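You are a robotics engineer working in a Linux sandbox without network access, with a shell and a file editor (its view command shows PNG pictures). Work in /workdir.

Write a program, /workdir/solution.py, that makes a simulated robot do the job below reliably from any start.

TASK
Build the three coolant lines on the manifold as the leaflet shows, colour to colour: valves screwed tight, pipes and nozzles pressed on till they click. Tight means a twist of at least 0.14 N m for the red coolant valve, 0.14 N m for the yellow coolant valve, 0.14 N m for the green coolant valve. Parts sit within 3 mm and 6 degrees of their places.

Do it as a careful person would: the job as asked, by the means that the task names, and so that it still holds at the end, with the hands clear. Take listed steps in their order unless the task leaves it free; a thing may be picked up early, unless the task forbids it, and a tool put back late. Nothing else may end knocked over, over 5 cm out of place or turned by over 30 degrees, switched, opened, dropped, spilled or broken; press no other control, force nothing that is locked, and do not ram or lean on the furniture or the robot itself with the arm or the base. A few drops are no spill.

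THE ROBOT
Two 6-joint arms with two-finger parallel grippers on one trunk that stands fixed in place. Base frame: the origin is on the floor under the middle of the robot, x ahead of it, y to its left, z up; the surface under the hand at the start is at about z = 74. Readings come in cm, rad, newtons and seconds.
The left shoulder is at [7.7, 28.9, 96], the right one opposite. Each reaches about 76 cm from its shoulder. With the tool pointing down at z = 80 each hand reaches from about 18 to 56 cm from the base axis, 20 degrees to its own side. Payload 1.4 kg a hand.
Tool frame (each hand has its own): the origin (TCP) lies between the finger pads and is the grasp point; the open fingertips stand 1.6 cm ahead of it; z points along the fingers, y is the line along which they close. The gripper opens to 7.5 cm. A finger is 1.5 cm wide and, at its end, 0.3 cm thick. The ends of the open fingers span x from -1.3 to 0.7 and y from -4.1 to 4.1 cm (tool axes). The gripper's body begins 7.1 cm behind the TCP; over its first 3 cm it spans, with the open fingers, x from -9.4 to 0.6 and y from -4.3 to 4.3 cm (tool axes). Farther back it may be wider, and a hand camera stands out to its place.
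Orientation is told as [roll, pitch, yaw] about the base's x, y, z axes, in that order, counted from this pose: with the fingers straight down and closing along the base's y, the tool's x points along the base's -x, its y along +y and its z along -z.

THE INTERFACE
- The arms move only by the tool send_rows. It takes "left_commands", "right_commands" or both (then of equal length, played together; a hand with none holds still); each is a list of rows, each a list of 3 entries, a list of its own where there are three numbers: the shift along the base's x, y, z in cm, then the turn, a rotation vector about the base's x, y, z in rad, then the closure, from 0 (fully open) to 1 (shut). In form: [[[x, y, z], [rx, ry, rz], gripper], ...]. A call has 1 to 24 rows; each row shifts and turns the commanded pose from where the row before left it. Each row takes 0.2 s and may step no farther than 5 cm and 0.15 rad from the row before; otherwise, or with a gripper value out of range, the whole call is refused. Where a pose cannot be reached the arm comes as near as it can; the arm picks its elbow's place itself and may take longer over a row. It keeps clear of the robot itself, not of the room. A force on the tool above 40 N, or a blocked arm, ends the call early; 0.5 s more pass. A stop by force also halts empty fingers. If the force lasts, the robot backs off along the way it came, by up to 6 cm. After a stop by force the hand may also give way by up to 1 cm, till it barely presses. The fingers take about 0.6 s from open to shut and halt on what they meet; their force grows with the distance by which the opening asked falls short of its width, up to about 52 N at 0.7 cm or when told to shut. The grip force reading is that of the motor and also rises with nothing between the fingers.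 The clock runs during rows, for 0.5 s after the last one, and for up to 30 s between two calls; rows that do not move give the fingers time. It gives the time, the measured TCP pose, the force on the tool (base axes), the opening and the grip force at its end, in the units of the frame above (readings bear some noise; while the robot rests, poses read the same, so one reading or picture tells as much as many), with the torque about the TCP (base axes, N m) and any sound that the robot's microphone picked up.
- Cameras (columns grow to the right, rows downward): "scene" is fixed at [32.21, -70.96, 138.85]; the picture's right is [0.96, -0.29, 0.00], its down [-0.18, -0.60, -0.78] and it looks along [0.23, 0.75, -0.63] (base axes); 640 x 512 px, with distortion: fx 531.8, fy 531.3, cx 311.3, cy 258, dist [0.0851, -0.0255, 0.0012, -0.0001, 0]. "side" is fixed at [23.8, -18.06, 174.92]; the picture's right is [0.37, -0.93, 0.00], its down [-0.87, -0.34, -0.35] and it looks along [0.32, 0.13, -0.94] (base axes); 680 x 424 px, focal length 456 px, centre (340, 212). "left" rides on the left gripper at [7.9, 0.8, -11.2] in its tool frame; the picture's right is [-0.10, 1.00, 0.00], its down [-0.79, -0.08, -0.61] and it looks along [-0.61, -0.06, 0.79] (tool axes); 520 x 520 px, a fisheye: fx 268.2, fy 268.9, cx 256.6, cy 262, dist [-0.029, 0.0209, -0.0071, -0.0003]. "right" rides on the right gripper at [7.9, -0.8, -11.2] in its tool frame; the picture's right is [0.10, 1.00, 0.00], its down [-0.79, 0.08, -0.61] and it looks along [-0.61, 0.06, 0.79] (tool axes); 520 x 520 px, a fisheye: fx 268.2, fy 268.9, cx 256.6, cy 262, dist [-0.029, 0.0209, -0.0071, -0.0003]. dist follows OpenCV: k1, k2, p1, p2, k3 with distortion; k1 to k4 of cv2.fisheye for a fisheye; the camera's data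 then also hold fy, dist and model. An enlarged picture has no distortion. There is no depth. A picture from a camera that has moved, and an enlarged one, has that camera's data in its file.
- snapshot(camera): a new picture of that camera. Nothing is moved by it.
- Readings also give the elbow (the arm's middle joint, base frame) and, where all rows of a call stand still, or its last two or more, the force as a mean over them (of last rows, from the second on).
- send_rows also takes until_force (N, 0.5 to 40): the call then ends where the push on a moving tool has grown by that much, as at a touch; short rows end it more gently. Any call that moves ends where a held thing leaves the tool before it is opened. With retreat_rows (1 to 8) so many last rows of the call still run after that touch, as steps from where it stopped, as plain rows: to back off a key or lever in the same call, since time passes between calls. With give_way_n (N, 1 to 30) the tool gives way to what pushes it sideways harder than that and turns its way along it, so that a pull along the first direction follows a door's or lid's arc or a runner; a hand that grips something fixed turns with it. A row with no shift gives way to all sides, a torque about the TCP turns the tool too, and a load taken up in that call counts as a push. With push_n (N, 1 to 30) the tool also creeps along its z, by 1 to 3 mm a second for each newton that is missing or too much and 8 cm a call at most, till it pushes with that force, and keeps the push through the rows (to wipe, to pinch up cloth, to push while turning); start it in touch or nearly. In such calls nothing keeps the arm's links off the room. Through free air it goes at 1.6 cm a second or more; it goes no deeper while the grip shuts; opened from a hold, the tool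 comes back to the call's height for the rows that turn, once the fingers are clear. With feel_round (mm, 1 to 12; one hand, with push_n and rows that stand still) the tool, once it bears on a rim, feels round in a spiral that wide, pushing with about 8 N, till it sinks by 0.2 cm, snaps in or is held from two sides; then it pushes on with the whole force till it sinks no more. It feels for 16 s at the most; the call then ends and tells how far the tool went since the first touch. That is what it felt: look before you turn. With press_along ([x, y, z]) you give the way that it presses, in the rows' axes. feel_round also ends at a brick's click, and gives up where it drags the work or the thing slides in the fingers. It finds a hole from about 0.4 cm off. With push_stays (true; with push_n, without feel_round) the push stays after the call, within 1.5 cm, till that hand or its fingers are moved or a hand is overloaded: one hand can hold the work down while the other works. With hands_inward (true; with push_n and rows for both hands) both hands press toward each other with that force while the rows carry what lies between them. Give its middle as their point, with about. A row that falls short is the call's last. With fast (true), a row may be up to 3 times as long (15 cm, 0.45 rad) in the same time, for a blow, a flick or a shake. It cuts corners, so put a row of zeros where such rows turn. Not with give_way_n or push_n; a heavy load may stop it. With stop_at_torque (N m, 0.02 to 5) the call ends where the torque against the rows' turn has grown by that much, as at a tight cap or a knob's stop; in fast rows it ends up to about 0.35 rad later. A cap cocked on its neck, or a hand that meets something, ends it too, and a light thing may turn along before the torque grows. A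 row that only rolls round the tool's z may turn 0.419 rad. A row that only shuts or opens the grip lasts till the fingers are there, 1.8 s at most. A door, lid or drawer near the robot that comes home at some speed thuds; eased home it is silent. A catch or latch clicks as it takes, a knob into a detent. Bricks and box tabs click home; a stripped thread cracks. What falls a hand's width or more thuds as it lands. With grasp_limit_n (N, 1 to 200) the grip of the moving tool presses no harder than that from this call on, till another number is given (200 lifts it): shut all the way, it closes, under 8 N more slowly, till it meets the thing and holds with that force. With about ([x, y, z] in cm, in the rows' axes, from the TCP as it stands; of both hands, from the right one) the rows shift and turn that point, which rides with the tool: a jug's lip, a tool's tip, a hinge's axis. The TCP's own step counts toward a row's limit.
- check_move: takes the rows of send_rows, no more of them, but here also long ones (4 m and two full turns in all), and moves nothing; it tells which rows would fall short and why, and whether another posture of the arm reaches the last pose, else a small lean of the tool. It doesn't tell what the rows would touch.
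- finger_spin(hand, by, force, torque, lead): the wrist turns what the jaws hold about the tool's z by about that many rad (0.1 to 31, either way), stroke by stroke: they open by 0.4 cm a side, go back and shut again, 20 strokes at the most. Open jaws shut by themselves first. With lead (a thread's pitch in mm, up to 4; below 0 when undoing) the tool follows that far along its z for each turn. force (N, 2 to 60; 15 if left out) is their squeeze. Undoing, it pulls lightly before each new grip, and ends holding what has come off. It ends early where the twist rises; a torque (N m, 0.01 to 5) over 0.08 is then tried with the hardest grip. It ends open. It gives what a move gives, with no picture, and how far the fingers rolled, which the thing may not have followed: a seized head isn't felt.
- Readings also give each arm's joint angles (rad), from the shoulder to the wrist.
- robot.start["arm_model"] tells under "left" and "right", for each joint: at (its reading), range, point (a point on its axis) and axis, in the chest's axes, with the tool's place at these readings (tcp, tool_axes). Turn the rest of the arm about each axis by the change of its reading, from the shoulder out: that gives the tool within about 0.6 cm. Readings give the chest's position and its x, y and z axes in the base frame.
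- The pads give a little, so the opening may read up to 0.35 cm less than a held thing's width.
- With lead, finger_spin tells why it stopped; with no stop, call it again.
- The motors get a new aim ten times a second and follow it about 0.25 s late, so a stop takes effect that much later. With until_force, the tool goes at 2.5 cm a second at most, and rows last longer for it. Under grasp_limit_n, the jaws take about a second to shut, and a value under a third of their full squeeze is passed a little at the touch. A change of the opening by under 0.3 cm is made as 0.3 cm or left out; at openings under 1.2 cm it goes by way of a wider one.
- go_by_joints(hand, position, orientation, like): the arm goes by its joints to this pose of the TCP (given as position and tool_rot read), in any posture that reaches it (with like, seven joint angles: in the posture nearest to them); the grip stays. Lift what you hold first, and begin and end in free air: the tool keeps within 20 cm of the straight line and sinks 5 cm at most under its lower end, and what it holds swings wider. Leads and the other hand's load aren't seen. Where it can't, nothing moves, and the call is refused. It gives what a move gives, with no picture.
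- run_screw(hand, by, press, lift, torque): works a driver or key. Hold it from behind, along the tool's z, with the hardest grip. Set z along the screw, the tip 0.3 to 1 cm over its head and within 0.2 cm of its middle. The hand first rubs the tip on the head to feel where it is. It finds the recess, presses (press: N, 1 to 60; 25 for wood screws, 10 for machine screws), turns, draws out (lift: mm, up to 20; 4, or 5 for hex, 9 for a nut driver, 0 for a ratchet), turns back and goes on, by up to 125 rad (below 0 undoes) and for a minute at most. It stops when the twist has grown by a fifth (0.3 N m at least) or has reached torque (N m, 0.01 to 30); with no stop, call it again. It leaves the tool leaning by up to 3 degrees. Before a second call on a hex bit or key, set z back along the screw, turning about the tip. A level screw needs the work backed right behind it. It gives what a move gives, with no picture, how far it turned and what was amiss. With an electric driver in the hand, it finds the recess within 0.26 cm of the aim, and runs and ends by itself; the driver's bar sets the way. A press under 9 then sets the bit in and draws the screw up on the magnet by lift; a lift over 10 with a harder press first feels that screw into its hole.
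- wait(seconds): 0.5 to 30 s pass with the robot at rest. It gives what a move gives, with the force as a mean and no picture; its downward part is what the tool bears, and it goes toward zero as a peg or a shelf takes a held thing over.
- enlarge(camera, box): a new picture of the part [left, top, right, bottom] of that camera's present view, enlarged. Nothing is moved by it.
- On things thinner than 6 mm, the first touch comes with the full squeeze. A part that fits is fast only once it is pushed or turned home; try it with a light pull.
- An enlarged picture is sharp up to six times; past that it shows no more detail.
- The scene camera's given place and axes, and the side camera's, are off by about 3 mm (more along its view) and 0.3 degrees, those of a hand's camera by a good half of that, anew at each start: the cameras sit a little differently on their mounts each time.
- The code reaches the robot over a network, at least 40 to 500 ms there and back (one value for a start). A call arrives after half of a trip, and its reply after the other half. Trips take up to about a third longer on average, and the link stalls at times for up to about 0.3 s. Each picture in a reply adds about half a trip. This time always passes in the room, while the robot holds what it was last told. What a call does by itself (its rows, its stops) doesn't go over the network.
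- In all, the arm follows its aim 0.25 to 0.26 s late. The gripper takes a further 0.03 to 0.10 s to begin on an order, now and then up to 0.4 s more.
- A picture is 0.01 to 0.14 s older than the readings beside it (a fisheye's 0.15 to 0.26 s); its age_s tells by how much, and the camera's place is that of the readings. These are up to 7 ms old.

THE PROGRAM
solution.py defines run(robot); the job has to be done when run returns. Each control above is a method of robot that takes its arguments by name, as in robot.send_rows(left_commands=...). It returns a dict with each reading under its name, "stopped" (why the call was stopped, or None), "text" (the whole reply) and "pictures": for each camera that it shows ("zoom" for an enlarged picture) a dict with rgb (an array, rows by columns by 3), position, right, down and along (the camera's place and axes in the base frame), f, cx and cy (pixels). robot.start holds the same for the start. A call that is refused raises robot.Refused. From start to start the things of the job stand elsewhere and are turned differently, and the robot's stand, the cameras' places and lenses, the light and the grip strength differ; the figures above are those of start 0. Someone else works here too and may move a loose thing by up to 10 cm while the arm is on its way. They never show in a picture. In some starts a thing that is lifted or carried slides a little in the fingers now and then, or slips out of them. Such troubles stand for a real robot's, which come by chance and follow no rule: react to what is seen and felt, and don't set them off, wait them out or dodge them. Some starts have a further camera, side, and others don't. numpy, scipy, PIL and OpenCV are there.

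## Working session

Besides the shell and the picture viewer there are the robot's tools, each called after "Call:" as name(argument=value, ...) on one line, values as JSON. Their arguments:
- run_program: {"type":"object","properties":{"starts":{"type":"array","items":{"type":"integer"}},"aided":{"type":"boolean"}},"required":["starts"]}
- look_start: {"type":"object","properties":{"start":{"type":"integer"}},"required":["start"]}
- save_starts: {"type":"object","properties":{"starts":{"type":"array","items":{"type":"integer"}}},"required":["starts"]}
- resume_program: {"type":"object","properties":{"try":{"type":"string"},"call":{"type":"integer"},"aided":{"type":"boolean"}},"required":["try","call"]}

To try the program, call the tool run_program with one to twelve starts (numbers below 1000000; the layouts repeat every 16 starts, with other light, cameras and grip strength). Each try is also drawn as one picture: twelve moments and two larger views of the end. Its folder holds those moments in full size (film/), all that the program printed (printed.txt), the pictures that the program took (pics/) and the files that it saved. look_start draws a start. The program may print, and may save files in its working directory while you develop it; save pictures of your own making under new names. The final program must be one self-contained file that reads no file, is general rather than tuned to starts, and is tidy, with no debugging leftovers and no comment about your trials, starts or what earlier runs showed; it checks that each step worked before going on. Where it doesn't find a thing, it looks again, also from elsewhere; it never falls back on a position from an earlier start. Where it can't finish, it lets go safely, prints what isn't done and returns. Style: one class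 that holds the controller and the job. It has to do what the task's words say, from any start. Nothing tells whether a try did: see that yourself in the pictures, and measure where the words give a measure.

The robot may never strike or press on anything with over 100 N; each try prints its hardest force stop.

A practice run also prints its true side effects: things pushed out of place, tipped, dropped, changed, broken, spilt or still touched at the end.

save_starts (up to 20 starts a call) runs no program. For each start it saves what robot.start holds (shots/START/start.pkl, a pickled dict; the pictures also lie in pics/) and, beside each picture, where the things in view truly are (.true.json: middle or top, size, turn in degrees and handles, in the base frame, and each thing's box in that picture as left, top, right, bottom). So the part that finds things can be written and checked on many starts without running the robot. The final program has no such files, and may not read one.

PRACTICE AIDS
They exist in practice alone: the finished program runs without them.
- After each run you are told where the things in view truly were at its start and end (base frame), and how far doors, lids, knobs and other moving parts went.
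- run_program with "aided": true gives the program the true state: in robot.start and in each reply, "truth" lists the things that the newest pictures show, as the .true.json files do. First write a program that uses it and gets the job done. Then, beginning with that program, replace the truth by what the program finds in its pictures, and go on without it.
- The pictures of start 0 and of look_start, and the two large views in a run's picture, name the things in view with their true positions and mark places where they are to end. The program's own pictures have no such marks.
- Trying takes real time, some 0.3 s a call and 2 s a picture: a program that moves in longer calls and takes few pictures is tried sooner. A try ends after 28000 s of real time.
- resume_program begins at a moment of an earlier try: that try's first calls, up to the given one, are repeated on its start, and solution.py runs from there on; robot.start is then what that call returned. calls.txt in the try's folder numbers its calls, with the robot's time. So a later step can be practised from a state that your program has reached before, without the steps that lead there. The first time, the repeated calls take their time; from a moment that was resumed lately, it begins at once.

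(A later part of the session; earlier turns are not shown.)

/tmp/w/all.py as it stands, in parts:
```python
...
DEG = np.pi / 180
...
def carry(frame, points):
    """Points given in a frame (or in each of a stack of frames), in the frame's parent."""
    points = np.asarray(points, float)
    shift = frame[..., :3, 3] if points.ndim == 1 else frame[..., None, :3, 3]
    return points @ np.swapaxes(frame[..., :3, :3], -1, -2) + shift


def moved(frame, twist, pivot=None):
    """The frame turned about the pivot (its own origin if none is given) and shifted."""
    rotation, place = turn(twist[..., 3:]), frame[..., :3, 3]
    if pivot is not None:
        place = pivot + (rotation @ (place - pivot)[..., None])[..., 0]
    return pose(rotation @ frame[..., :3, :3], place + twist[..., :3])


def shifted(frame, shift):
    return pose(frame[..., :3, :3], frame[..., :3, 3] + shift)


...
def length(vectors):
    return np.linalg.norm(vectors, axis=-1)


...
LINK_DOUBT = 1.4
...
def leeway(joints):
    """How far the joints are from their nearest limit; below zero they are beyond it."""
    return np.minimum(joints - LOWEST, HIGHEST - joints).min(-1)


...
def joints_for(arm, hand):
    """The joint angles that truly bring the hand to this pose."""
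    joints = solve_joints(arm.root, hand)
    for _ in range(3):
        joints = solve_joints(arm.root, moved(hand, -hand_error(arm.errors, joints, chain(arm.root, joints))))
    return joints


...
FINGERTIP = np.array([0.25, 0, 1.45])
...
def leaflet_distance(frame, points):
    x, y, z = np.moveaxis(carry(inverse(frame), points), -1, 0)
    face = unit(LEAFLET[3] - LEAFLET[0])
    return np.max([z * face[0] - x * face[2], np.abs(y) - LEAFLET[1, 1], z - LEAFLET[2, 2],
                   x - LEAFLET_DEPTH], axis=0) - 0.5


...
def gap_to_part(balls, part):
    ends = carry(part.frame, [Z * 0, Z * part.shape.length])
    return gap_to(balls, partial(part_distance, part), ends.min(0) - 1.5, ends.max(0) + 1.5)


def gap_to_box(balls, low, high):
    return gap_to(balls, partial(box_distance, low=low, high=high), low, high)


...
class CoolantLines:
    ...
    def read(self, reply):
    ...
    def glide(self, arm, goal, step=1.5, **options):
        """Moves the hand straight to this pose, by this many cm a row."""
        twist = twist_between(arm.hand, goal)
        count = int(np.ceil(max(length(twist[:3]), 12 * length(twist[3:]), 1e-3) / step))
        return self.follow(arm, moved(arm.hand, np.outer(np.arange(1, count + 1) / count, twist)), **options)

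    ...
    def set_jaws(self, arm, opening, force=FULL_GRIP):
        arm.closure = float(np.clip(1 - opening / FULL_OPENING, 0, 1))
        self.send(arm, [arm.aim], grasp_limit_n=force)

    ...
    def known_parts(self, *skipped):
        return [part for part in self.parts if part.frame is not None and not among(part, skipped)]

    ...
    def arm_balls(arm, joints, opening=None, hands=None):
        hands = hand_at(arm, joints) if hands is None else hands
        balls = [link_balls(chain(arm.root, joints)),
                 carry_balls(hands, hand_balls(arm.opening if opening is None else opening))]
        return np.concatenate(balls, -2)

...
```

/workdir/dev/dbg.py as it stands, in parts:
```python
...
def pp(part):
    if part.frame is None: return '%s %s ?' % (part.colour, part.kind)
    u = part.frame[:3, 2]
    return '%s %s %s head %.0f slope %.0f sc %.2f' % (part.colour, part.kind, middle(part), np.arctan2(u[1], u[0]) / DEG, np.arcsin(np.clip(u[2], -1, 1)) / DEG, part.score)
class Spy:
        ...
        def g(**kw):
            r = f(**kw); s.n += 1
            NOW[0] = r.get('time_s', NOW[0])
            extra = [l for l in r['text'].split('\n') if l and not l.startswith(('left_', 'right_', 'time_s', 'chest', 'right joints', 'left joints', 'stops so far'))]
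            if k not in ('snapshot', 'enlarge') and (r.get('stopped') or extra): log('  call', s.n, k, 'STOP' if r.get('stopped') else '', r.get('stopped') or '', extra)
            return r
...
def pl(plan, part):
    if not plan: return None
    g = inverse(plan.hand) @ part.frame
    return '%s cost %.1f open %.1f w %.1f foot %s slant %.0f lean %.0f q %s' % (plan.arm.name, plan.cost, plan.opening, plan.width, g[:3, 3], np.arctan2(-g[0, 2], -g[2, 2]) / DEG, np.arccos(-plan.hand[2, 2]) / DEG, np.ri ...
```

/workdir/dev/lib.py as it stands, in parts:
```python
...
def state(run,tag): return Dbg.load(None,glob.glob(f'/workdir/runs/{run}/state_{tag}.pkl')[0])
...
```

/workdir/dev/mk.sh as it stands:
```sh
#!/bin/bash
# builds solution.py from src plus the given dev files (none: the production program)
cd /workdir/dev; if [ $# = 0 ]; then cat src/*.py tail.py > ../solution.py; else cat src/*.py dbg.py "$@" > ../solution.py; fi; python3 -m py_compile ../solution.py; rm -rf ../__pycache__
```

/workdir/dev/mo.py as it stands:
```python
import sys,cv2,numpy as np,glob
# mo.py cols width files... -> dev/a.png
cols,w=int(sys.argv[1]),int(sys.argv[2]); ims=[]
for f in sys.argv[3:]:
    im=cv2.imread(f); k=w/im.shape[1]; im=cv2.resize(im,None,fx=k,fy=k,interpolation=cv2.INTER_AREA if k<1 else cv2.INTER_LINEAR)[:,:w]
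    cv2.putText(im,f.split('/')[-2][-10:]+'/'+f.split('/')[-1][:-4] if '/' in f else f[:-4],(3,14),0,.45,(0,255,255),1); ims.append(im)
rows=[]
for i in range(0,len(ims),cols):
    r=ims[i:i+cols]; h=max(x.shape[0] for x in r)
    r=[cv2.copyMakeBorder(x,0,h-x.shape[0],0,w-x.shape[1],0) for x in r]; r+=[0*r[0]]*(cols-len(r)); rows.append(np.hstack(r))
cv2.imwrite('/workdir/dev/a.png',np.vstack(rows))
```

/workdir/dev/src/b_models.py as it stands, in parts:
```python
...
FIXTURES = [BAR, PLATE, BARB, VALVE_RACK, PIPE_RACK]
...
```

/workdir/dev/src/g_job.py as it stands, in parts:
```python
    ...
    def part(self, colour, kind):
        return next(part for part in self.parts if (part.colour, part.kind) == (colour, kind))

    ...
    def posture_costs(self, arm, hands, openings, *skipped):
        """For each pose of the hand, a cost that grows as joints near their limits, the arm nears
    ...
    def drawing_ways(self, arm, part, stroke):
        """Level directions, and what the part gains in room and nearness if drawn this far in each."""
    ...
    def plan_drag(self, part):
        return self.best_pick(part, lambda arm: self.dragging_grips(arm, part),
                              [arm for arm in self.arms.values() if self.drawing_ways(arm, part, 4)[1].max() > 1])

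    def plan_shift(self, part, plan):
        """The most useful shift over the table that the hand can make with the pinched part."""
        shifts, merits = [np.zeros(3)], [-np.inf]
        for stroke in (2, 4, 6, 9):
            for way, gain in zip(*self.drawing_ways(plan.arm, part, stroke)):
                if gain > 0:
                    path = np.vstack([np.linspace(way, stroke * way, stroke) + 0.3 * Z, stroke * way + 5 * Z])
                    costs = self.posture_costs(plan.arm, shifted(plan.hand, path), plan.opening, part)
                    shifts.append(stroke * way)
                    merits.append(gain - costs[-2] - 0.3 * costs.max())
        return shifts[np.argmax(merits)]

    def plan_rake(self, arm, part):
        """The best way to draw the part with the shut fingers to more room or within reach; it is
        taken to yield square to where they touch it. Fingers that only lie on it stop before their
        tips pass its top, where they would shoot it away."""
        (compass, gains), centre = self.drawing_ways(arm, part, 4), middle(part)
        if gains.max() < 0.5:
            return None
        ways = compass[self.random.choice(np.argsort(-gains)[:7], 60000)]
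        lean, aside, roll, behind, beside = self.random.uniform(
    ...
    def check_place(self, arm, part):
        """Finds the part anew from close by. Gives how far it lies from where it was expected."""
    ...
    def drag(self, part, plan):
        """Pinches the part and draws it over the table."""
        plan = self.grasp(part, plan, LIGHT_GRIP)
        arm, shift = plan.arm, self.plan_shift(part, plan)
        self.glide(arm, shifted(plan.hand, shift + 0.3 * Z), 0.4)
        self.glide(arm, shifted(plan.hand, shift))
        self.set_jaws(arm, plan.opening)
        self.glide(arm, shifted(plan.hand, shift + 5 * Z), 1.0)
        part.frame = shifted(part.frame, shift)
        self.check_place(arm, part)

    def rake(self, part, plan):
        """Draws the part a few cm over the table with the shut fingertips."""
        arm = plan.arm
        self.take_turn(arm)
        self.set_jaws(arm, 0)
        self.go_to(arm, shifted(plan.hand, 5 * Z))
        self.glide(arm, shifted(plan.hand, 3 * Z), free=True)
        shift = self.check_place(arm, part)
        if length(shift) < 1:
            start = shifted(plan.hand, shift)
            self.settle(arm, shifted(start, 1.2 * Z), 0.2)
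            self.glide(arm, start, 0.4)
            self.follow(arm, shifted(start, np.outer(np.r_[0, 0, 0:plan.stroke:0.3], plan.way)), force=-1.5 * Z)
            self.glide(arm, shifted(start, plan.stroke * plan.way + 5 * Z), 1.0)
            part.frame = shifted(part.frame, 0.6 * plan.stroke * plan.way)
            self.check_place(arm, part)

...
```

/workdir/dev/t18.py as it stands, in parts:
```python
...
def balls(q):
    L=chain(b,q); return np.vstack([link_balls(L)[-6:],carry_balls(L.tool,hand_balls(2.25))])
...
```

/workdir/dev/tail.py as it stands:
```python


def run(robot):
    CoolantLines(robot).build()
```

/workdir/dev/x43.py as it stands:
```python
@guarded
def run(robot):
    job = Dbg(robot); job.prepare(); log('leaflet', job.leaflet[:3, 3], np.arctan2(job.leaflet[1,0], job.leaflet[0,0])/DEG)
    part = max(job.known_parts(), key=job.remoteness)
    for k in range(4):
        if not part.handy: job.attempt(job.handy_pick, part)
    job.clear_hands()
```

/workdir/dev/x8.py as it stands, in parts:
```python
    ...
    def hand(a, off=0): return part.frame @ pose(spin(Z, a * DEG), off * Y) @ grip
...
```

```bash
cd /workdir; python3 dev/mo.py 3 640 $(for s in 243 259 275 291 307 323; do ls runs/069_start$s/film/11_*; done); ls runs/069_start275/v01[4-7]*
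```

```text
runs/069_start275/v0145_027_right_m.jpg
runs/069_start275/v0145_028_side_m.jpg
runs/069_start275/v0145_029_scene_m.jpg
runs/069_start275/v0166_030_right_m.jpg
runs/069_start275/v0166_031_side_m.jpg
runs/069_start275/v0166_032_scene_m.jpg
runs/069_start275/v0178_033_right_m.jpg
runs/069_start275/v0178_034_side_m.jpg
runs/069_start275/v0178_035_scene_m.jpg
```

View /workdir/dev/a.png

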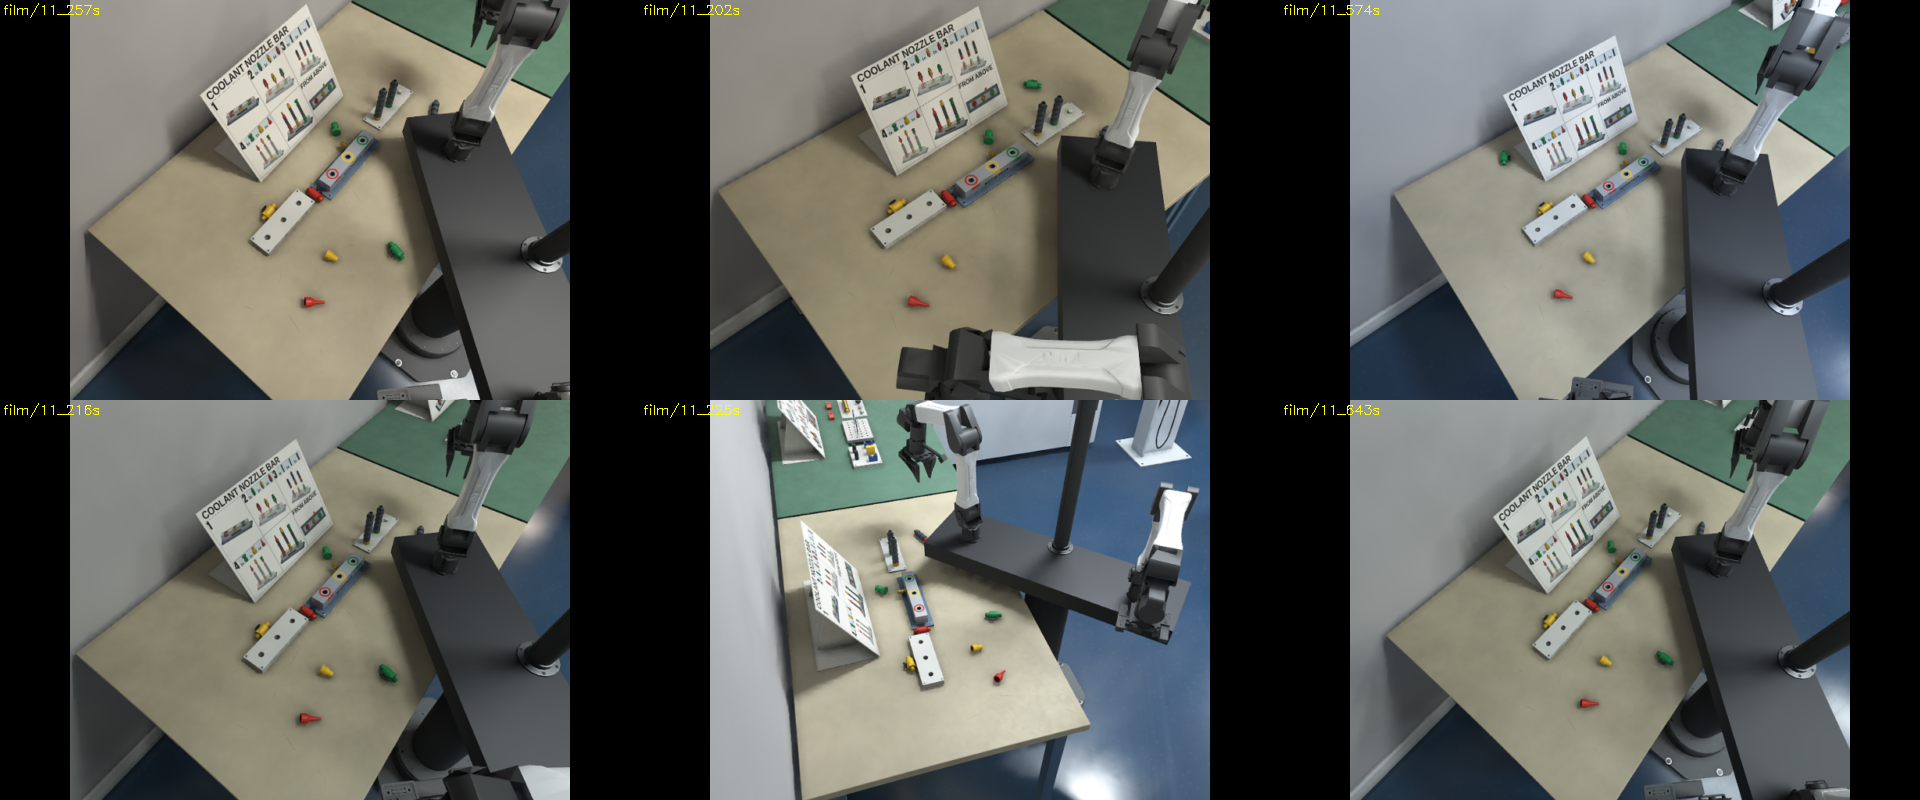

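```bash
cd /workdir; awk '$0 ~ /^[0-9]/' runs/069_start275/calls.txt | head -3; grep -n "" runs/069_start275/calls.txt | sed -n 95,135p | cut -c1-220; grep -n "" runs/069_start275/log.txt | sed -n '/DRAG/,+22p' | head -60 | cut -c1-250
```

```text
1 0.1 s snapshot
2 0.4 s snapshot
3 3.6 s wait
95:95 151.5 s send_rows
96:96 152.3 s send_rows
97:97 153.2 s send_rows
98:98 154.1 s send_rows
99:99 155.1 s send_rows
100:100 156.6 s send_rows
101:101 157.4 s send_rows
102:102 158.3 s send_rows
103:103 160.8 s send_rows
104:104 162.0 s send_rows
105:105 162.9 s send_rows
106:106 163.9 s send_rows
107:107 165.6 s send_rows
108:108 166.7 s wait
109:109 166.9 s enlarge
110:110 167.1 s enlarge
111:111 167.4 s snapshot
112:112 167.9 s enlarge
113:113 169.1 s snapshot
114:114 170.0 s snapshot
115:115 172.1 s send_rows
116:116 173.3 s wait
117:117 174.1 s go_by_joints
118:118 175.8 s send_rows
119:119 176.9 s send_rows
120:120 178.0 s wait
121:121 178.2 s enlarge
122:122 178.4 s enlarge
123:123 178.7 s snapshot
124:124 179.2 s enlarge
125:125 181.4 s wait
126:126 182.3 s go_by_joints
127:127 188.0 s send_rows
128:128 189.9 s send_rows
129:129 191.0 s wait
130:130 191.2 s snapshot
131:131 192.1 s snapshot
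132:132 197.4 s send_rows
133:133 198.6 s wait
134:134 199.4 s go_by_joints
135:135 205.5 s send_rows
18: 115.4 DRAG green valve [28.3  28.08  1.56] head -131 slope 1 sc 0.91 len 0 right cost 4.4 open 5.7 w 3.9 foot [-1.51  1.58  2.63] slant -41 lean 54 q [-1. 85. 28. 20. 24.  6.]
19: 136.1 measure right ['right', 'side', 'scene'] False fix 0.0 0.0 own 0.44 hand [-0.23  0.07 -0.32 -0.11  0.54  0.07] [('green', 'valve', np.float64(72.0), np.float64(0.45))]
20: 136.1 recognise ['right', 'side', 'scene'] green ['valve'] [28.3  28.08  1.56] ['green valve [29.26 28.45  1.53] head -129 slope -3 sc 0.79'] 2.0s
21: 136.1 check_place [ 0.96  0.37 -0.03] green valve [29.26 28.45  1.53] head -129 slope -3 sc 0.79
22: 136.1 replan right cost 5.8 open 5.1 w 3.3 foot [-2.55  2.54  3.68] slant -44 lean 53 q [-0. 84. 30. 22. 28. 21.]
23: 145.0 measure right ['right', 'side', 'scene'] True fix 0.0 0.0 own 0.86 hand [ 0.29  0.22  0.05  0.62 -0.69 -0.03] [('green', 'valve', np.float64(124.0), np.float64(0.69))]
24: 145.0 check_place [0.01 0.02 0.13] green valve [29.26 28.46  1.67] head -129 slope -2 sc 0.78
25: 145.0 replan right cost 4.9 open 5.0 w 3.2 foot [-2.45  2.43  3.25] slant -41 lean 53 q [-1. 84. 30. 22. 27. 19.]
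26: 155.1 settle 5 [ 0.13  0.09 -0.06  0.33 -0.44  0.12]
27: 160.8 shut 2.38
28: 166.7 measure right ['right', 'side', 'scene'] True fix 0.0 0.0 own 0.73 hand [-0.39 -0.11 -0.22 -0.46  0.71  0.38] [('green', 'valve', np.float64(127.0), np.float64(0.76))]
29: 166.7 check_place [-0.08 -0.15  0.11] green valve [29.18 28.31  1.77] head -156 slope -0 sc 0.75
30: 166.7 dragged green valve [29.18 28.31  1.77] head -156 slope -0 sc 0.75
31: 166.7 PICK green valve [29.18 28.31  1.77] head -156 slope -0 sc 0.75 len 0 right cost 7.5 open 4.1 w 2.3 foot [-3.18 -0.    4.49] slant -40 lean 51 q [-0. 81. 35. 20. 23.  5.]
32: 178.0 measure right ['right', 'side', 'scene'] True fix 0.0 0.0 own 0.80 hand [-0.1   0.04 -0.02 -0.14  0.23 -0.03] [('green', 'valve', np.float64(140.0), np.float64(0.73))]
33: 178.0 check_place [-0.17 -0.14 -0.07] green valve [29.01 28.17  1.7 ] head -155 slope 0 sc 0.78
34: 178.0 replan None
35: 178.0 TROUBLE green valve RuntimeError('it can not be gripped as it lies')
36: 189.9 SAVED 02 at call 128
37: 189.9 STEP 2 handy_pick green valve [29.01 28.17  1.7 ] head -155 slope 0 sc 0.78 cpu 56
38: 191.0 DRAG green valve [29.01 28.17  1.7 ] head -155 slope 0 sc 0.78 len 0 right cost 3.6 open 4.9 w 3.1 foot [-2.39  0.42  4.08] slant -37 lean 55 q [ 0. 82. 35. 16. 27. -1.]
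39: 209.6 measure right ['right', 'side', 'scene'] True fix 0.0 0.0 own 0.73 hand [-0.1   0.02 -0.08  0.27 -0.22 -0.21] [('green', 'valve', np.float64(127.0), np.float64(0.65))]
40: 209.6 check_place [ 0.05  0.03 -0.02] green valve [29.06 28.21  1.68] head -155 slope -0 sc 0.77
50: 238.1 DRAG green valve [28.95 28.14  1.64] head -159 slope 1 sc 0.76 len 0 right cost 3.5 open 5.0 w 3.2 foot [-2.05  0.56  4.21] slant -35 lean 55 q [ 0. 82. 35. 16. 29.  7.]
51: 251.3 measure right ['right', 'side', 'scene'] True fix 0.0 0.0 own 0.78 hand [-0.04 -0.   -0.02  0.05  0.14  0.11] [('green', 'valve', np.float64(136.0), np.float64(0.72))]
52: 251.3 check_place [-0.04  0.    0.02] green valve [28.9  28.14  1.67] head -159 slope 0 sc 0.79
53: 251.3 replan right cost 3.3 open 4.9 w 3.1 foot [-2.17  0.34  4.1 ] slant -36 lean 55 q [ 1. 82. 34. 16. 29.  2.]
54: 258.3 measure right ['right', 'side', 'scene'] True fix 0.0 0.0 own 0.85 hand [ 0.03 -0.04  0.02 -0.03 -0.   -0.03] [('green', 'valve', np.float64(116.0), np.float64(0.86))]
55: 258.3 check_place [ 0.04  0.1  -0.07] green valve [28.94 28.24  1.59] head -159 slope 1 sc 0.72
56: 258.3 replan right cost 3.5 open 4.1 w 2.3 foot [-2.98  0.42  4.75] slant -37 lean 52 q [ 0. 80. 36. 20. 27. 15.]
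57: 272.0 settle 8 [-0.12 -0.28 -0.02 -0.16  0.2  -0.35]
58: 277.7 shut 1.51
59: 283.8 measure right ['right', 'side', 'scene'] True fix 0.0 0.0 own 0.82 hand [-0.02 -0.05 -0.05  0.04 -0.03  0.01] [('green', 'valve', np.float64(121.0), np.float64(0.82))]
60: 283.8 check_place [-0.01  0.03  0.11] green valve [28.93 28.27  1.7 ] head -167 slope 1 sc 0.83
61: 283.8 dragged green valve [28.93 28.27  1.7 ] head -167 slope 1 sc 0.83
62: 283.8 DRAG green valve [28.93 28.27  1.7 ] head -167 slope 1 sc 0.83 len 0 right cost 2.5 open 5.0 w 3.2 foot [-2.66  0.49  4.1 ] slant -36 lean 53 q [ 0. 84. 31. 22. 29. 17.]
63: 297.6 measure right ['right', 'side', 'scene'] True fix 0.0 0.0 own 0.65 hand [-0.04 -0.04 -0.   -0.05  0.02 -0.  ] [('green', 'valve', np.float64(98.0), np.float64(0.66))]
64: 297.6 check_place [ 0.03 -0.02 -0.  ] green valve [28.96 28.25  1.7 ] head -167 slope 1 sc 0.77
65: 297.6 replan right cost 3.2 open 5.0 w 3.2 foot [-1.98  0.3   3.89] slant -35 lean 54 q [-0. 83. 31. 19. 27. 13.]
66: 304.4 measure right ['right', 'side', 'scene'] False fix 0.0 0.0 own 0.23 hand [-0.04  0.07  0.11  0.11 -0.15  0.17] [('green', 'valve', np.float64(46.0), np.float64(0.31))]
67: 304.4 recognise ['right', 'side', 'scene'] green ['valve'] [28.96 28.25  1.7 ] ['green valve [29.64 28.59  1.15] head -157 slope 10 sc 0.68'] 2.7s
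68: 304.4 check_place [ 0.11 -0.1  -0.39] green valve [29.06 28.15  1.31] head -166 slope 10 sc 0.68
69: 304.4 replan right cost 4.1 open 5.0 w 3.2 foot [-1.36  0.5   4.65] slant -26 lean 55 q [ 0. 82. 33. 19. 29. 15.]
70: 317.7 settle 5 [ 0.04  0.08  0.18  0.22  0.01 -0.1 ]
71: 323.1 shut 2.38
72: 329.2 measure right ['right', 'side', 'scene'] True fix 0.0 0.0 own 0.82 hand [ 0.02 -0.05 -0.07 -0.15  0.19 -0.11] [('green', 'valve', np.float64(118.0), np.float64(0.83))]
75: 329.2 DRAG green valve [29.63 28.31  1.61] head -162 slope 0 sc 0.78 len 0 right cost 3.1 open 4.1 w 2.3 foot [-2.78  0.57  4.81] slant -36 lean 53 q [-0. 80. 37. 17. 27. 23.]
76: 343.6 measure right ['right', 'side', 'scene'] True fix 0.0 0.0 own 0.86 hand [-0.02 -0.   -0.03  0.03  0.1  -0.04] [('green', 'valve', np.float64(177.0), np.float64(0.82))]
77: 343.6 check_place [ 0.02 -0.15  0.03] green valve [29.66 28.16  1.64] head -162 slope 0 sc 0.80
78: 343.6 replan right cost 3.2 open 4.1 w 2.3 foot [-2.95  0.53  4.74] slant -37 lean 53 q [-0. 82. 34. 20. 28. 22.]
79: 350.7 measure right ['right', 'side', 'scene'] True fix 0.0 0.0 own 0.82 hand [ 0.03 -0.06  0.04 -0.1   0.11 -0.03] [('green', 'valve', np.float64(130.0), np.float64(0.8))]
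80: 350.7 check_place [ 0.01  0.17 -0.09] green valve [29.66 28.33  1.54] head -163 slope 1 sc 0.72
81: 350.7 replan right cost 3.5 open 4.1 w 2.3 foot [-2.65  0.5   4.97] slant -35 lean 54 q [-0. 79. 40. 15. 27. 23.]
82: 359.9 settle 4 [-0.07 -0.05 -0.04 -0.39  0.2  -0.08]
83: 366.0 shut 1.52
84: 372.1 measure right ['right', 'side', 'scene'] True fix 0.0 0.0 own 0.89 hand [ 0.01 -0.06 -0.02 -0.09  0.07 -0.01] [('green', 'valve', np.float64(141.0), np.float64(0.9))]
85: 372.1 check_place [0.13 0.   0.08] green valve [29.79 28.34  1.63] head -168 slope 1 sc 0.77
86: 372.1 dragged green valve [29.79 28.34  1.63] head -168 slope 1 sc 0.77
87: 372.1 DRAG green valve [29.79 28.34  1.63] head -168 slope 1 sc 0.77 len 0 right cost 3.5 open 4.1 w 2.3 foot [-2.67  0.24  5.04] slant -34 lean 54 q [-0. 79. 40. 14. 27. 24.]
88: 385.5 measure right ['right', 'side', 'scene'] True fix 0.0 0.0 own 0.86 hand [ 0.03  0.    0.02 -0.08  0.17  0.02] [('green', 'valve', np.float64(169.0), np.float64(0.87))]
```

```bash
cd /workdir/dev; cat > t46.py <<'E'
exec(open('/workdir/dev/lib.py').read())
job = state('069_start275', '02'); arm = job.arms['right']; v = job.part('green','valve'); print(pp(v), arm.root[:3,3])
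for k in range(3):
    plan = job.plan_drag(v); print(pl(plan, v)); t=time.process_time(); print(job.plan_shift(v, plan), time.process_time()-t)
    for stroke in (2,4):
        for way, gain in zip(*job.drawing_ways(arm, v, stroke)):
            if gain > 0:
                path = np.vstack([np.linspace(way, stroke * way, stroke) + 0.3 * Z, stroke * way + 5 * Z])
                print(stroke, way[:2], '%.1f' % gain, job.posture_costs(arm, shifted(plan.hand, path), plan.opening, v))
E
python3 t46.py
```

```text
green valve [29.01 28.17  1.7 ] head -155 slope 0 sc 0.78 [-24.76 -14.11  21.99]
right cost 3.3 open 4.1 w 2.3 foot [-2.81  0.05  4.96] slant -36 lean 56 q [ 2. 78. 43. 11. 29. -2.]
[-4.  0.  0.] 0.197595411
2 [-0.71  0.71] 0.4 [0.18 0.18 0.  ]
2 [-0.87  0.5 ] 1.5 [0.18 0.18 0.  ]
2 [-0.97  0.26] 2.4 [0.18 0.18 0.  ]
2 [-1.  0.] 3.1 [0.31 0.3  0.02]
2 [-0.97 -0.26] 3.7 [1.78  inf 0.28]
2 [-0.87 -0.5 ] 4.0 [ inf  inf 2.13]
2 [-0.71 -0.71] 4.0 [inf inf inf]
2 [-0.5  -0.87] 3.7 [inf inf inf]
2 [-0.26 -0.97] 2.6 [inf inf inf]
2 [-0. -1.] 1.8 [inf inf inf]
2 [ 0.26 -0.97] 0.9 [inf inf inf]
2 [ 0.5  -0.87] 0.5 [inf inf inf]
4 [-0.71  0.71] 0.8 [0.18 0.18 2.22  inf 0.18]
4 [-0.87  0.5 ] 2.8 [0.18 0.18 2.65  inf 0.  ]
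4 [-0.97  0.26] 4.7 [0.18 0.18 0.86  inf 0.  ]
4 [-1.  0.] 6.2 [0.31 0.3  0.26 0.28 0.  ]
4 [-0.97 -0.26] 7.3 [1.78  inf 1.3  2.84 0.2 ]
4 [-0.87 -0.5 ] 7.4 [ inf  inf  inf  inf 2.77]
4 [-0.71 -0.71] 6.5 [inf inf inf inf inf]
4 [-0.5  -0.87] 5.3 [inf inf inf inf inf]
4 [-0.26 -0.97] 3.8 [inf inf inf inf inf]
4 [-0. -1.] 2.1 [inf inf inf inf inf]
4 [ 0.26 -0.97] 0.4 [inf inf inf inf inf]
right cost 3.4 open 4.1 w 2.3 foot [-2.72  0.11  4.98] slant -37 lean 56 q [ 1. 79. 42. 12. 29. -0.]
[-4.  0.  0.] 0.1879383179999996
2 [-0.71  0.71] 0.4 [0.12 0.15 0.1 ]
2 [-0.87  0.5 ] 1.5 [0.12 0.15 0.  ]
2 [-0.97  0.26] 2.4 [0.15 0.12 0.  ]
2 [-1.  0.] 3.1 [0.28 0.27 0.  ]
2 [-0.97 -0.26] 3.7 [1.46  inf 0.26]
2 [-0.87 -0.5 ] 4.0 [inf inf 1.8]
2 [-0.71 -0.71] 4.0 [inf inf inf]
2 [-0.5  -0.87] 3.7 [inf inf inf]
2 [-0.26 -0.97] 2.6 [inf inf inf]
2 [-0. -1.] 1.8 [inf inf inf]
2 [ 0.26 -0.97] 0.9 [inf inf inf]
2 [ 0.5  -0.87] 0.5 [inf inf inf]
4 [-0.71  0.71] 0.8 [0.12 0.15  inf  inf 0.3 ]
4 [-0.87  0.5 ] 2.8 [0.12 0.15  inf  inf 0.  ]
4 [-0.97  0.26] 4.7 [0.15 0.12 2.26  inf 0.  ]
4 [-1.  0.] 6.2 [0.28 0.27 0.23 1.01 0.  ]
4 [-0.97 -0.26] 7.3 [1.46  inf 1.03 2.57 0.18]
4 [-0.87 -0.5 ] 7.4 [inf inf inf inf 2.5]
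4 [-0.71 -0.71] 6.5 [inf inf inf inf inf]
4 [-0.5  -0.87] 5.3 [inf inf inf inf inf]
4 [-0.26 -0.97] 3.8 [inf inf inf inf inf]
4 [-0. -1.] 2.1 [inf inf inf inf inf]
4 [ 0.26 -0.97] 0.4 [inf inf inf inf inf]
right cost 3.3 open 4.1 w 2.3 foot [-2.92  0.84  4.52] slant -38 lean 53 q [ 0. 81. 35. 20. 28. 18.]
[0. 0. 0.] 0.18547930200000096
2 [-0.71  0.71] 0.4 [ inf  inf 0.84]
2 [-0.87  0.5 ] 1.5 [inf inf 0.3]
2 [-0.97  0.26] 2.4 [inf inf  0.]
2 [-1.  0.] 3.1 [ inf  inf 0.03]
2 [-0.97 -0.26] 3.7 [ inf  inf 0.29]
2 [-0.87 -0.5 ] 4.0 [inf inf inf]
2 [-0.71 -0.71] 4.0 [inf inf inf]
2 [-0.5  -0.87] 3.7 [inf inf inf]
2 [-0.26 -0.97] 2.6 [inf inf inf]
2 [-0. -1.] 1.8 [inf inf inf]
2 [ 0.26 -0.97] 0.9 [inf inf inf]
2 [ 0.5  -0.87] 0.5 [inf inf inf]
4 [-0.71  0.71] 0.8 [inf inf inf inf 1.1]
4 [-0.87  0.5 ] 2.8 [ inf  inf  inf  inf 0.02]
4 [-0.97  0.26] 4.7 [inf inf inf inf  0.]
4 [-1.  0.] 6.2 [inf inf inf inf  0.]
4 [-0.97 -0.26] 7.3 [ inf  inf  inf  inf 0.19]
4 [-0.87 -0.5 ] 7.4 [inf inf inf inf inf]
4 [-0.71 -0.71] 6.5 [inf inf inf inf inf]
4 [-0.5  -0.87] 5.3 [inf inf inf inf inf]
4 [-0.26 -0.97] 3.8 [inf inf inf inf inf]
4 [-0. -1.] 2.1 [inf inf inf inf inf]
4 [ 0.26 -0.97] 0.4 [inf inf inf inf inf]
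```

```bash
cd /workdir/dev; cat > t47.py <<'E'
exec(open('/workdir/dev/lib.py').read())
job = state('069_start275', '02'); arm = job.arms['right']; v = job.part('green','valve')
for p in job.known_parts(): print(pp(p))
def why(hand, opening):
    joints = joints_for(arm, hand); balls = job.arm_balls(arm, joints, opening, hand)
    bulky = balls + [0, 0, 0, LINK_DOUBT] * (balls[..., 3:] > 3)
    d = dict(floor=np.min(balls[...,2]-balls[...,3])+0.3, leaf=np.min(leaflet_distance(job.leaflet, balls[:, :3]) - balls[:,3]), lee=10*leeway(joints))
    for i, b in enumerate(FIXTURES): d['fix%d'%i] = gap_to_box(balls, *b)
    for p in job.known_parts(v): d[p.colour+p.kind] = gap_to_part(bulky, p)
    return {k: round(float(x),2) for k, x in d.items() if x < 1}
for k in range(6):
    plan = job.plan_drag(v); print(pl(plan, v), job.plan_shift(v, plan))
    for s in (0,1,2,3,4): print('   ', s, why(shifted(plan.hand, [-s,0,0.3*(s>0)]), plan.opening))
y = job.part('yellow','valve'); y.frame = shifted(y.frame, [-35,-10,0])
for k in range(6):
    plan = job.plan_drag(v); print(pl(plan, v), job.plan_shift(v, plan))
E
python3 t47.py
```

```text
red valve [ 0.81 14.64  1.45] head 176 slope 2 sc 0.87
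green valve [29.01 28.17  1.7 ] head -155 slope 0 sc 0.78
yellow valve [ 7.39 27.01  1.68] head -86 slope 1 sc 0.84
red pipe [-10.53 -33.13   1.39] head -67 slope -1 sc 0.70
green pipe [  2.5  -26.55   6.12] head 165 slope 90 sc 0.84
yellow pipe [  2.49 -19.91   7.14] head 160 slope 90 sc 0.84
red nozzle [-17.98  38.52   1.14] head -140 slope -14 sc 0.86
green nozzle [10.26 -7.81  1.29] head 137 slope 6 sc 0.92
yellow nozzle [-14.16  26.56   1.17] head -170 slope -12 sc 0.93
right cost 3.3 open 4.1 w 2.3 foot [-2.81  0.05  4.96] slant -36 lean 56 q [ 2. 78. 43. 11. 29. -2.] [-4.  0.  0.]
    0 {'floor': 0.54, 'leaf': 0.56}
    1 {'floor': 0.84, 'leaf': 0.59}
    2 {'floor': 0.84, 'leaf': 0.61}
    3 {'floor': 0.84, 'leaf': 0.68}
    4 {'floor': 0.84, 'fix3': 0.65, 'yellowvalve': 0.73}
right cost 3.4 open 4.1 w 2.3 foot [-2.72  0.11  4.98] slant -37 lean 56 q [ 1. 79. 42. 12. 29. -0.] [-4.  0.  0.]
    0 {'floor': 0.66, 'leaf': 0.61}
    1 {'floor': 0.96, 'leaf': 0.63}
    2 {'floor': 0.96, 'leaf': 0.66}
    3 {'floor': 0.96, 'leaf': 0.73, 'yellowvalve': 0.78}
    4 {'floor': 0.96, 'fix3': 0.61, 'yellowvalve': 0.44}
right cost 3.3 open 4.1 w 2.3 foot [-2.92  0.84  4.52] slant -38 lean 53 q [ 0. 81. 35. 20. 28. 18.] [0. 0. 0.]
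    0 {'floor': 0.78, 'leaf': 0.57, 'yellowvalve': 0.55}
    1 {'leaf': 0.59, 'yellowvalve': -0.06}
    2 {'leaf': 0.61, 'yellowvalve': -0.43}
    3 {'leaf': 0.63, 'yellowvalve': -1.22}
    4 {'fix3': 0.11, 'yellowvalve': -1.7}
right cost 3.2 open 4.1 w 2.3 foot [-2.96  0.7   4.74] slant -38 lean 54 q [ 1. 81. 36. 19. 30. 14.] [0. 0. 0.]
    0 {'floor': 0.67, 'leaf': 0.68, 'yellowvalve': 0.78}
    1 {'floor': 0.97, 'leaf': 0.7, 'yellowvalve': 0.26}
    2 {'floor': 0.97, 'leaf': 0.73, 'yellowvalve': -0.44}
    3 {'floor': 0.97, 'leaf': 0.75, 'fix3': 0.9, 'yellowvalve': -1.24}
    4 {'floor': 0.97, 'fix3': -0.01, 'yellowvalve': -1.67}
right cost 3.3 open 4.1 w 2.3 foot [-3.04  0.55  4.72] slant -38 lean 54 q [ 1. 81. 35. 19. 30. 10.] [-1.93 -0.52  0.  ]
    0 {'floor': 0.63, 'leaf': 0.69}
    1 {'floor': 0.93, 'leaf': 0.72, 'yellowvalve': 0.73}
    2 {'floor': 0.93, 'leaf': 0.74, 'yellowvalve': -0.11}
    3 {'floor': 0.93, 'leaf': 0.76, 'yellowvalve': -0.83}
    4 {'floor': 0.93, 'fix3': 0.12, 'yellowvalve': -1.22}
right cost 3.4 open 4.9 w 3.1 foot [-2.03  0.46  3.92] slant -36 lean 56 q [ 1. 83. 34. 15. 28. -1.] [-4.  0.  0.]
    0 {'floor': 0.57, 'leaf': 0.59}
    1 {'floor': 0.87, 'leaf': 0.67}
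    2 {'floor': 0.87, 'leaf': 0.69}
    3 {'floor': 0.87, 'leaf': 0.71}
    4 {'floor': 0.87, 'leaf': 0.73, 'yellowvalve': 0.93}
right cost 3.0 open 4.1 w 2.3 foot [-2.74  1.15  4.72] slant -36 lean 54 q [ 0. 79. 41. 16. 29. 25.] [-2.  0.  0.]
right cost 3.1 open 4.1 w 2.3 foot [-2.74  1.02  4.53] slant -36 lean 54 q [ 0. 80. 39. 17. 29. 21.] [-2.  0.  0.]
right cost 3.3 open 4.1 w 2.3 foot [-2.9   0.49  4.81] slant -37 lean 55 q [ 1. 79. 40. 15. 29. 10.] [-2.  0.  0.]
right cost 3.0 open 4.1 w 2.3 foot [-2.89  1.01  4.55] slant -37 lean 53 q [ 0. 80. 37. 19. 28. 22.] [-2.  0.  0.]
right cost 3.0 open 4.1 w 2.3 foot [-2.58  1.19  4.65] slant -36 lean 54 q [ 0. 79. 40. 17. 29. 25.] [-2.  0.  0.]
right cost 3.2 open 4.3 w 2.5 foot [-2.49  1.03  4.54] slant -36 lean 54 q [ 0. 80. 39. 17. 29. 24.] [-2.  0.  0.]
```

```bash
cd /workdir/dev; cat ed.py; cat > /tmp/e.py <<'E'
import re
p='/workdir/dev/src/g_job.py'; s=open(p).read()
a=s.index('    def plan_shift(self'); b=s.index('    def plan_rake(self')
s=s[:a]+'''    def plan_shift(self, part, plan):
        """The hand's pose after the most useful shift over the table that it can make with the pinched
        part. It may straighten up on the way, so that the wrist clears what lies behind it."""
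        goals, merits = [plan.hand], [-np.inf]
        for stroke, bend in product((2, 4, 6, 9), np.outer((0, 2.5 * DEG), np.cross(Z, plan.hand[:3, 2]))):
            for way, gain in zip(*self.drawing_ways(plan.arm, part, stroke)):
                if gain > 0:
                    hands = moved(plan.hand, np.outer(np.arange(1, stroke + 1), np.r_[way, bend]))
                    path = np.vstack([shifted(hands, 0.3 * Z), shifted(hands[-1:], 5 * Z)])
                    costs = self.posture_costs(plan.arm, path, plan.opening, part)
                    goals.append(hands[-1])
                    merits.append(gain - costs[-2] - 0.3 * costs.max() - 10 * length(bend))
        return goals[np.argmax(merits)]

'''+s[b:]
old=s[s.index("        arm, shift = plan.arm, self.plan_shift"):s.index("    def rake(self")]
new='''        arm, goal = plan.arm, self.plan_shift(part, plan)
        self.glide(arm, shifted(goal, 0.3 * Z), 0.4)
        self.glide(arm, shifted(goal, 0.1 * Z))
        self.set_jaws(arm, plan.opening)
        self.glide(arm, shifted(goal, 5 * Z), 1.0)
        part.frame = shifted(part.frame, (goal - plan.hand)[:3, 3])
        self.check_place(arm, part)

'''
s=s.replace(old,new); open(p,'w').write(s)
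E
python3 /tmp/e.py; cat > t48.py <<'E'
exec(open('/workdir/dev/lib.py').read())
job = state('069_start275', '02'); arm = job.arms['right']; v = job.part('green','valve')
for k in range(10):
    plan = job.plan_drag(v); t=time.process_time(); g = job.plan_shift(v, plan); print(pl(plan, v), (g-plan.hand)[:3,3], 'lean %.0f' % (np.arccos(-g[2,2])/DEG), '%.1fs' % (time.process_time()-t), 'tip', carry(plan.hand, FINGERTIP)[2], carry(g, FINGERTIP)[2])
E
python3 t48.py
```

```text
def sub(f,a,b,n=1):
    p='/workdir/dev/'+(f if '/' in f or f in('dbg.py',) else 'src/'+f); s=open(p).read()
    assert s.count(a)>=1,('missing',f,a[:60])
    assert n==0 or s.count(a)==n,('count',s.count(a),f,a[:60])
    open(p,'w').write(s.replace(a,b))
def between(f,a,b,new):
    p='/workdir/dev/src/'+f; s=open(p).read(); i=s.index(a); j=s.index(b,i+1) if b else len(s)
    open(p,'w').write(s[:i]+new+s[j:])
right cost 3.3 open 4.1 w 2.3 foot [-2.81  0.05  4.96] slant -36 lean 56 q [ 2. 78. 43. 11. 29. -2.] [-8.69 -2.33  0.  ] lean 37 0.4s tip 1.3397821355718171 1.0489656565556207
right cost 3.4 open 4.1 w 2.3 foot [-2.72  0.11  4.98] slant -37 lean 56 q [ 1. 79. 42. 12. 29. -0.] [-8.69 -2.33  0.  ] lean 37 0.3s tip 1.4351618954703704 1.1470476829421066
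right cost 3.3 open 4.1 w 2.3 foot [-2.92  0.84  4.52] slant -38 lean 53 q [ 0. 81. 35. 20. 28. 18.] [-2.  0.  0.] lean 49 0.3s tip 1.0971316610955886 1.0297297422084055
right cost 3.2 open 4.1 w 2.3 foot [-2.96  0.7   4.74] slant -38 lean 54 q [ 1. 81. 36. 19. 30. 14.] [-8.69 -2.33  0.  ] lean 36 0.3s tip 1.1963209870423386 0.9291151733653065
right cost 3.3 open 4.1 w 2.3 foot [-3.04  0.55  4.72] slant -38 lean 54 q [ 1. 81. 35. 19. 30. 10.] [-8.69 -2.33  0.  ] lean 36 0.3s tip 1.154795685300735 0.8868781010289617
right cost 3.4 open 4.9 w 3.1 foot [-2.03  0.46  3.92] slant -36 lean 56 q [ 1. 83. 34. 15. 28. -1.] [-9.  0.  0.] lean 37 0.3s tip 1.4536687440441483 1.1624460029925785
right cost 3.4 open 5.1 w 3.3 foot [-2.07  0.73  3.87] slant -37 lean 55 q [ 0. 84. 32. 18. 28.  6.] [-9.  0.  0.] lean 37 0.4s tip 1.3956462994805663 1.1136289552576861
right cost 3.2 open 4.1 w 2.3 foot [-2.82 -0.    4.89] slant -37 lean 55 q [ 1. 79. 41. 14. 28. -1.] [-9.  0.  0.] lean 36 0.4s tip 1.3729228804551739 1.0943679862841529
right cost 3.2 open 4.9 w 3.1 foot [-2.15  0.37  4.17] slant -35 lean 57 q [ 1. 80. 39. 11. 28. -3.] [-9.  0.  0.] lean 38 0.4s tip 1.4696329567161242 1.172615640995995
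right cost 3.5 open 4.1 w 2.3 foot [-3.    0.03  4.87] slant -38 lean 54 q [ 1. 79. 40. 14. 28. -0.] [-9.  0.  0.] lean 36 0.4s tip 1.2541536654130292 0.9792010655453762
```

```bash
cd /workdir/dev; awk 'length>120' src/*.py; ./mk.sh x43.py; nproc
```

```text
2
```

Call:
run_program(starts=[243,275,291,323])

```text
start 243: the program ran to its end; ended at 316 s after 207 calls; force stops 0; side effects: none; picture: runs/070_start243/film.png
truly, at the start (base frame, cm): red coolant valve middle [44.3, -27.6, 75.2], turned -139.0 degrees; short jointed pipe middle [2.7, -53.1, 75.2], turned -112.0 degrees; red needle nozzle middle [48.1, 2.9, 74.9], turned 111.0 degrees; yellow coolant valve middle [58.3, -23.6, 75.2], turned -40.0 degrees; long jointed pipe middle [21.3, -53.0, 81.1], turned -135.0 degrees; yellow wide nozzle middle [42.4, -8.3, 75.1], turned 145.0 degrees; green coolant valve middle [73.6, -37.7, 75.2], turned -85.0 degrees; medium jointed pipe middle [16.6, -57.6, 80.1], turned -135.0 degrees; green shower nozzle middle [35.3, -49.9, 75.4], turned -88.0 degrees; leaflet middle [52.1, -55.4, 87.3], turned -134.0 degrees
truly, at the end (base frame, cm): red coolant valve middle [44.3, -27.6, 75.2], turned -139.0 degrees; short jointed pipe middle [2.7, -53.1, 75.2], turned -112.0 degrees; red needle nozzle middle [48.1, 2.9, 74.9], turned 111.0 degrees; yellow coolant valve middle [58.3, -23.6, 75.2], turned -40.0 degrees; long jointed pipe middle [21.3, -53.0, 81.1], turned -135.0 degrees; yellow wide nozzle middle [42.4, -8.3, 75.1], turned 145.0 degrees; green coolant valve middle [16.6, -71.0, 75.2], turned 105.0 degrees; medium jointed pipe middle [16.6, -57.6, 80.1], turned -135.0 degrees; green shower nozzle middle [35.3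, -49.9, 75.4], turned -88.0 degrees
The green valve: it slipped out of the fingers.

start 275: the program ran to its end; ended at 221 s after 156 calls; force stops 0; side effects: none; picture: runs/070_start275/film.png
truly, at the start (base frame, cm): red coolant valve middle [44.3, -27.6, 75.2], turned -139.0 degrees; short jointed pipe middle [2.7, -53.1, 75.2], turned -112.0 degrees; red needle nozzle middle [48.1, 2.9, 74.9], turned 111.0 degrees; yellow coolant valve middle [58.3, -23.6, 75.2], turned -40.0 degrees; long jointed pipe middle [21.3, -53.0, 81.1], turned -135.0 degrees; yellow wide nozzle middle [42.4, -8.3, 75.1], turned 145.0 degrees; green coolant valve middle [73.6, -37.7, 75.2], turned -85.0 degrees; medium jointed pipe middle [16.6, -57.6, 80.1], turned -135.0 degrees; green shower nozzle middle [35.3, -49.9, 75.4], turned -88.0 degrees; leaflet middle [52.1, -55.4, 87.3], turned -134.0 degrees
truly, at the end (base frame, cm): red coolant valve middle [44.3, -27.6, 75.2], turned -139.0 degrees; short jointed pipe middle [2.7, -53.1, 75.2], turned -112.0 degrees; red needle nozzle middle [48.1, 2.9, 74.9], turned 111.0 degrees; yellow coolant valve middle [58.3, -23.6, 75.2], turned -40.0 degrees; long jointed pipe middle [21.3, -53.0, 81.1], turned -135.0 degrees; yellow wide nozzle middle [42.4, -8.3, 75.1], turned 145.0 degrees; green coolant valve middle [32.3, -12.1, 75.5], turned -142.0 degrees; medium jointed pipe middle [16.6, -57.6, 80.1], turned -135.0 degrees; green shower nozzle middle [35.3, -49.9, 75.4], turned -88.0 degrees
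The green valve: it slipped out of the fingers.

start 291: the program ran to its end; ended at 222 s after 161 calls; force stops 0; side effects: none; picture: runs/070_start291/film.png
truly, at the start (base frame, cm): red coolant valve middle [44.3, -27.6, 75.2], turned -139.0 degrees; short jointed pipe middle [2.7, -53.1, 75.2], turned -112.0 degrees; red needle nozzle middle [48.1, 2.9, 74.9], turned 111.0 degrees; yellow coolant valve middle [58.3, -23.6, 75.2], turned -40.0 degrees; long jointed pipe middle [21.3, -53.0, 81.1], turned -135.0 degrees; yellow wide nozzle middle [42.4, -8.3, 75.1], turned 145.0 degrees; green coolant valve middle [73.6, -37.7, 75.2], turned -85.0 degrees; medium jointed pipe middle [16.6, -57.6, 80.1], turned -135.0 degrees; green shower nozzle middle [35.3, -49.9, 75.4], turned -88.0 degrees; leaflet middle [52.1, -55.4, 87.3], turned -134.0 degrees
truly, at the end (base frame, cm): red coolant valve middle [44.3, -27.6, 75.2], turned -139.0 degrees; short jointed pipe middle [2.7, -53.1, 75.2], turned -112.0 degrees; red needle nozzle middle [48.1, 2.9, 74.9], turned 111.0 degrees; yellow coolant valve middle [58.3, -23.6, 75.2], turned -40.0 degrees; long jointed pipe middle [21.3, -53.0, 81.1], turned -135.0 degrees; yellow wide nozzle middle [42.4, -8.3, 75.1], turned 145.0 degrees; green coolant valve middle [25.1, -7.3, 75.2], turned 45.0 degrees; medium jointed pipe middle [16.6, -57.6, 80.1], turned -135.0 degrees; green shower nozzle middle [35.3, -49.9, 75.4], turned -88.0 degrees

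start 323: the program ran to its end; ended at 258 s after 158 calls; force stops 0; side effects: none; picture: runs/070_start323/film.png
truly, at the start (base frame, cm): red coolant valve middle [44.3, -27.6, 75.2], turned -139.0 degrees; short jointed pipe middle [2.7, -53.1, 75.2], turned -112.0 degrees; red needle nozzle middle [48.1, 2.9, 74.9], turned 111.0 degrees; yellow coolant valve middle [58.3, -23.6, 75.2], turned -40.0 degrees; long jointed pipe middle [21.3, -53.0, 81.1], turned -135.0 degrees; yellow wide nozzle middle [42.4, -8.3, 75.1], turned 145.0 degrees; green coolant valve middle [73.6, -37.7, 75.2], turned -85.0 degrees; medium jointed pipe middle [16.6, -57.6, 80.1], turned -135.0 degrees; green shower nozzle middle [35.3, -49.9, 75.4], turned -88.0 degrees; leaflet middle [52.1, -55.4, 87.3], turned -134.0 degrees
truly, at the end (base frame, cm): red coolant valve middle [44.3, -27.6, 75.2], turned -139.0 degrees; short jointed pipe middle [2.7, -53.1, 75.2], turned -112.0 degrees; red needle nozzle middle [48.1, 2.9, 74.9], turned 111.0 degrees; yellow coolant valve middle [58.3, -23.6, 75.2], turned -40.0 degrees; long jointed pipe middle [21.3, -53.0, 81.1], turned -135.0 degrees; yellow wide nozzle middle [42.4, -8.3, 75.1], turned 145.0 degrees; green coolant valve middle [5.9, -72.2, 75.2], turned 83.0 degrees; medium jointed pipe middle [16.6, -57.6, 80.1], turned -135.0 degrees; green shower nozzle middle [35.3, -49.9, 75.4], turned -88.0 degrees
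```

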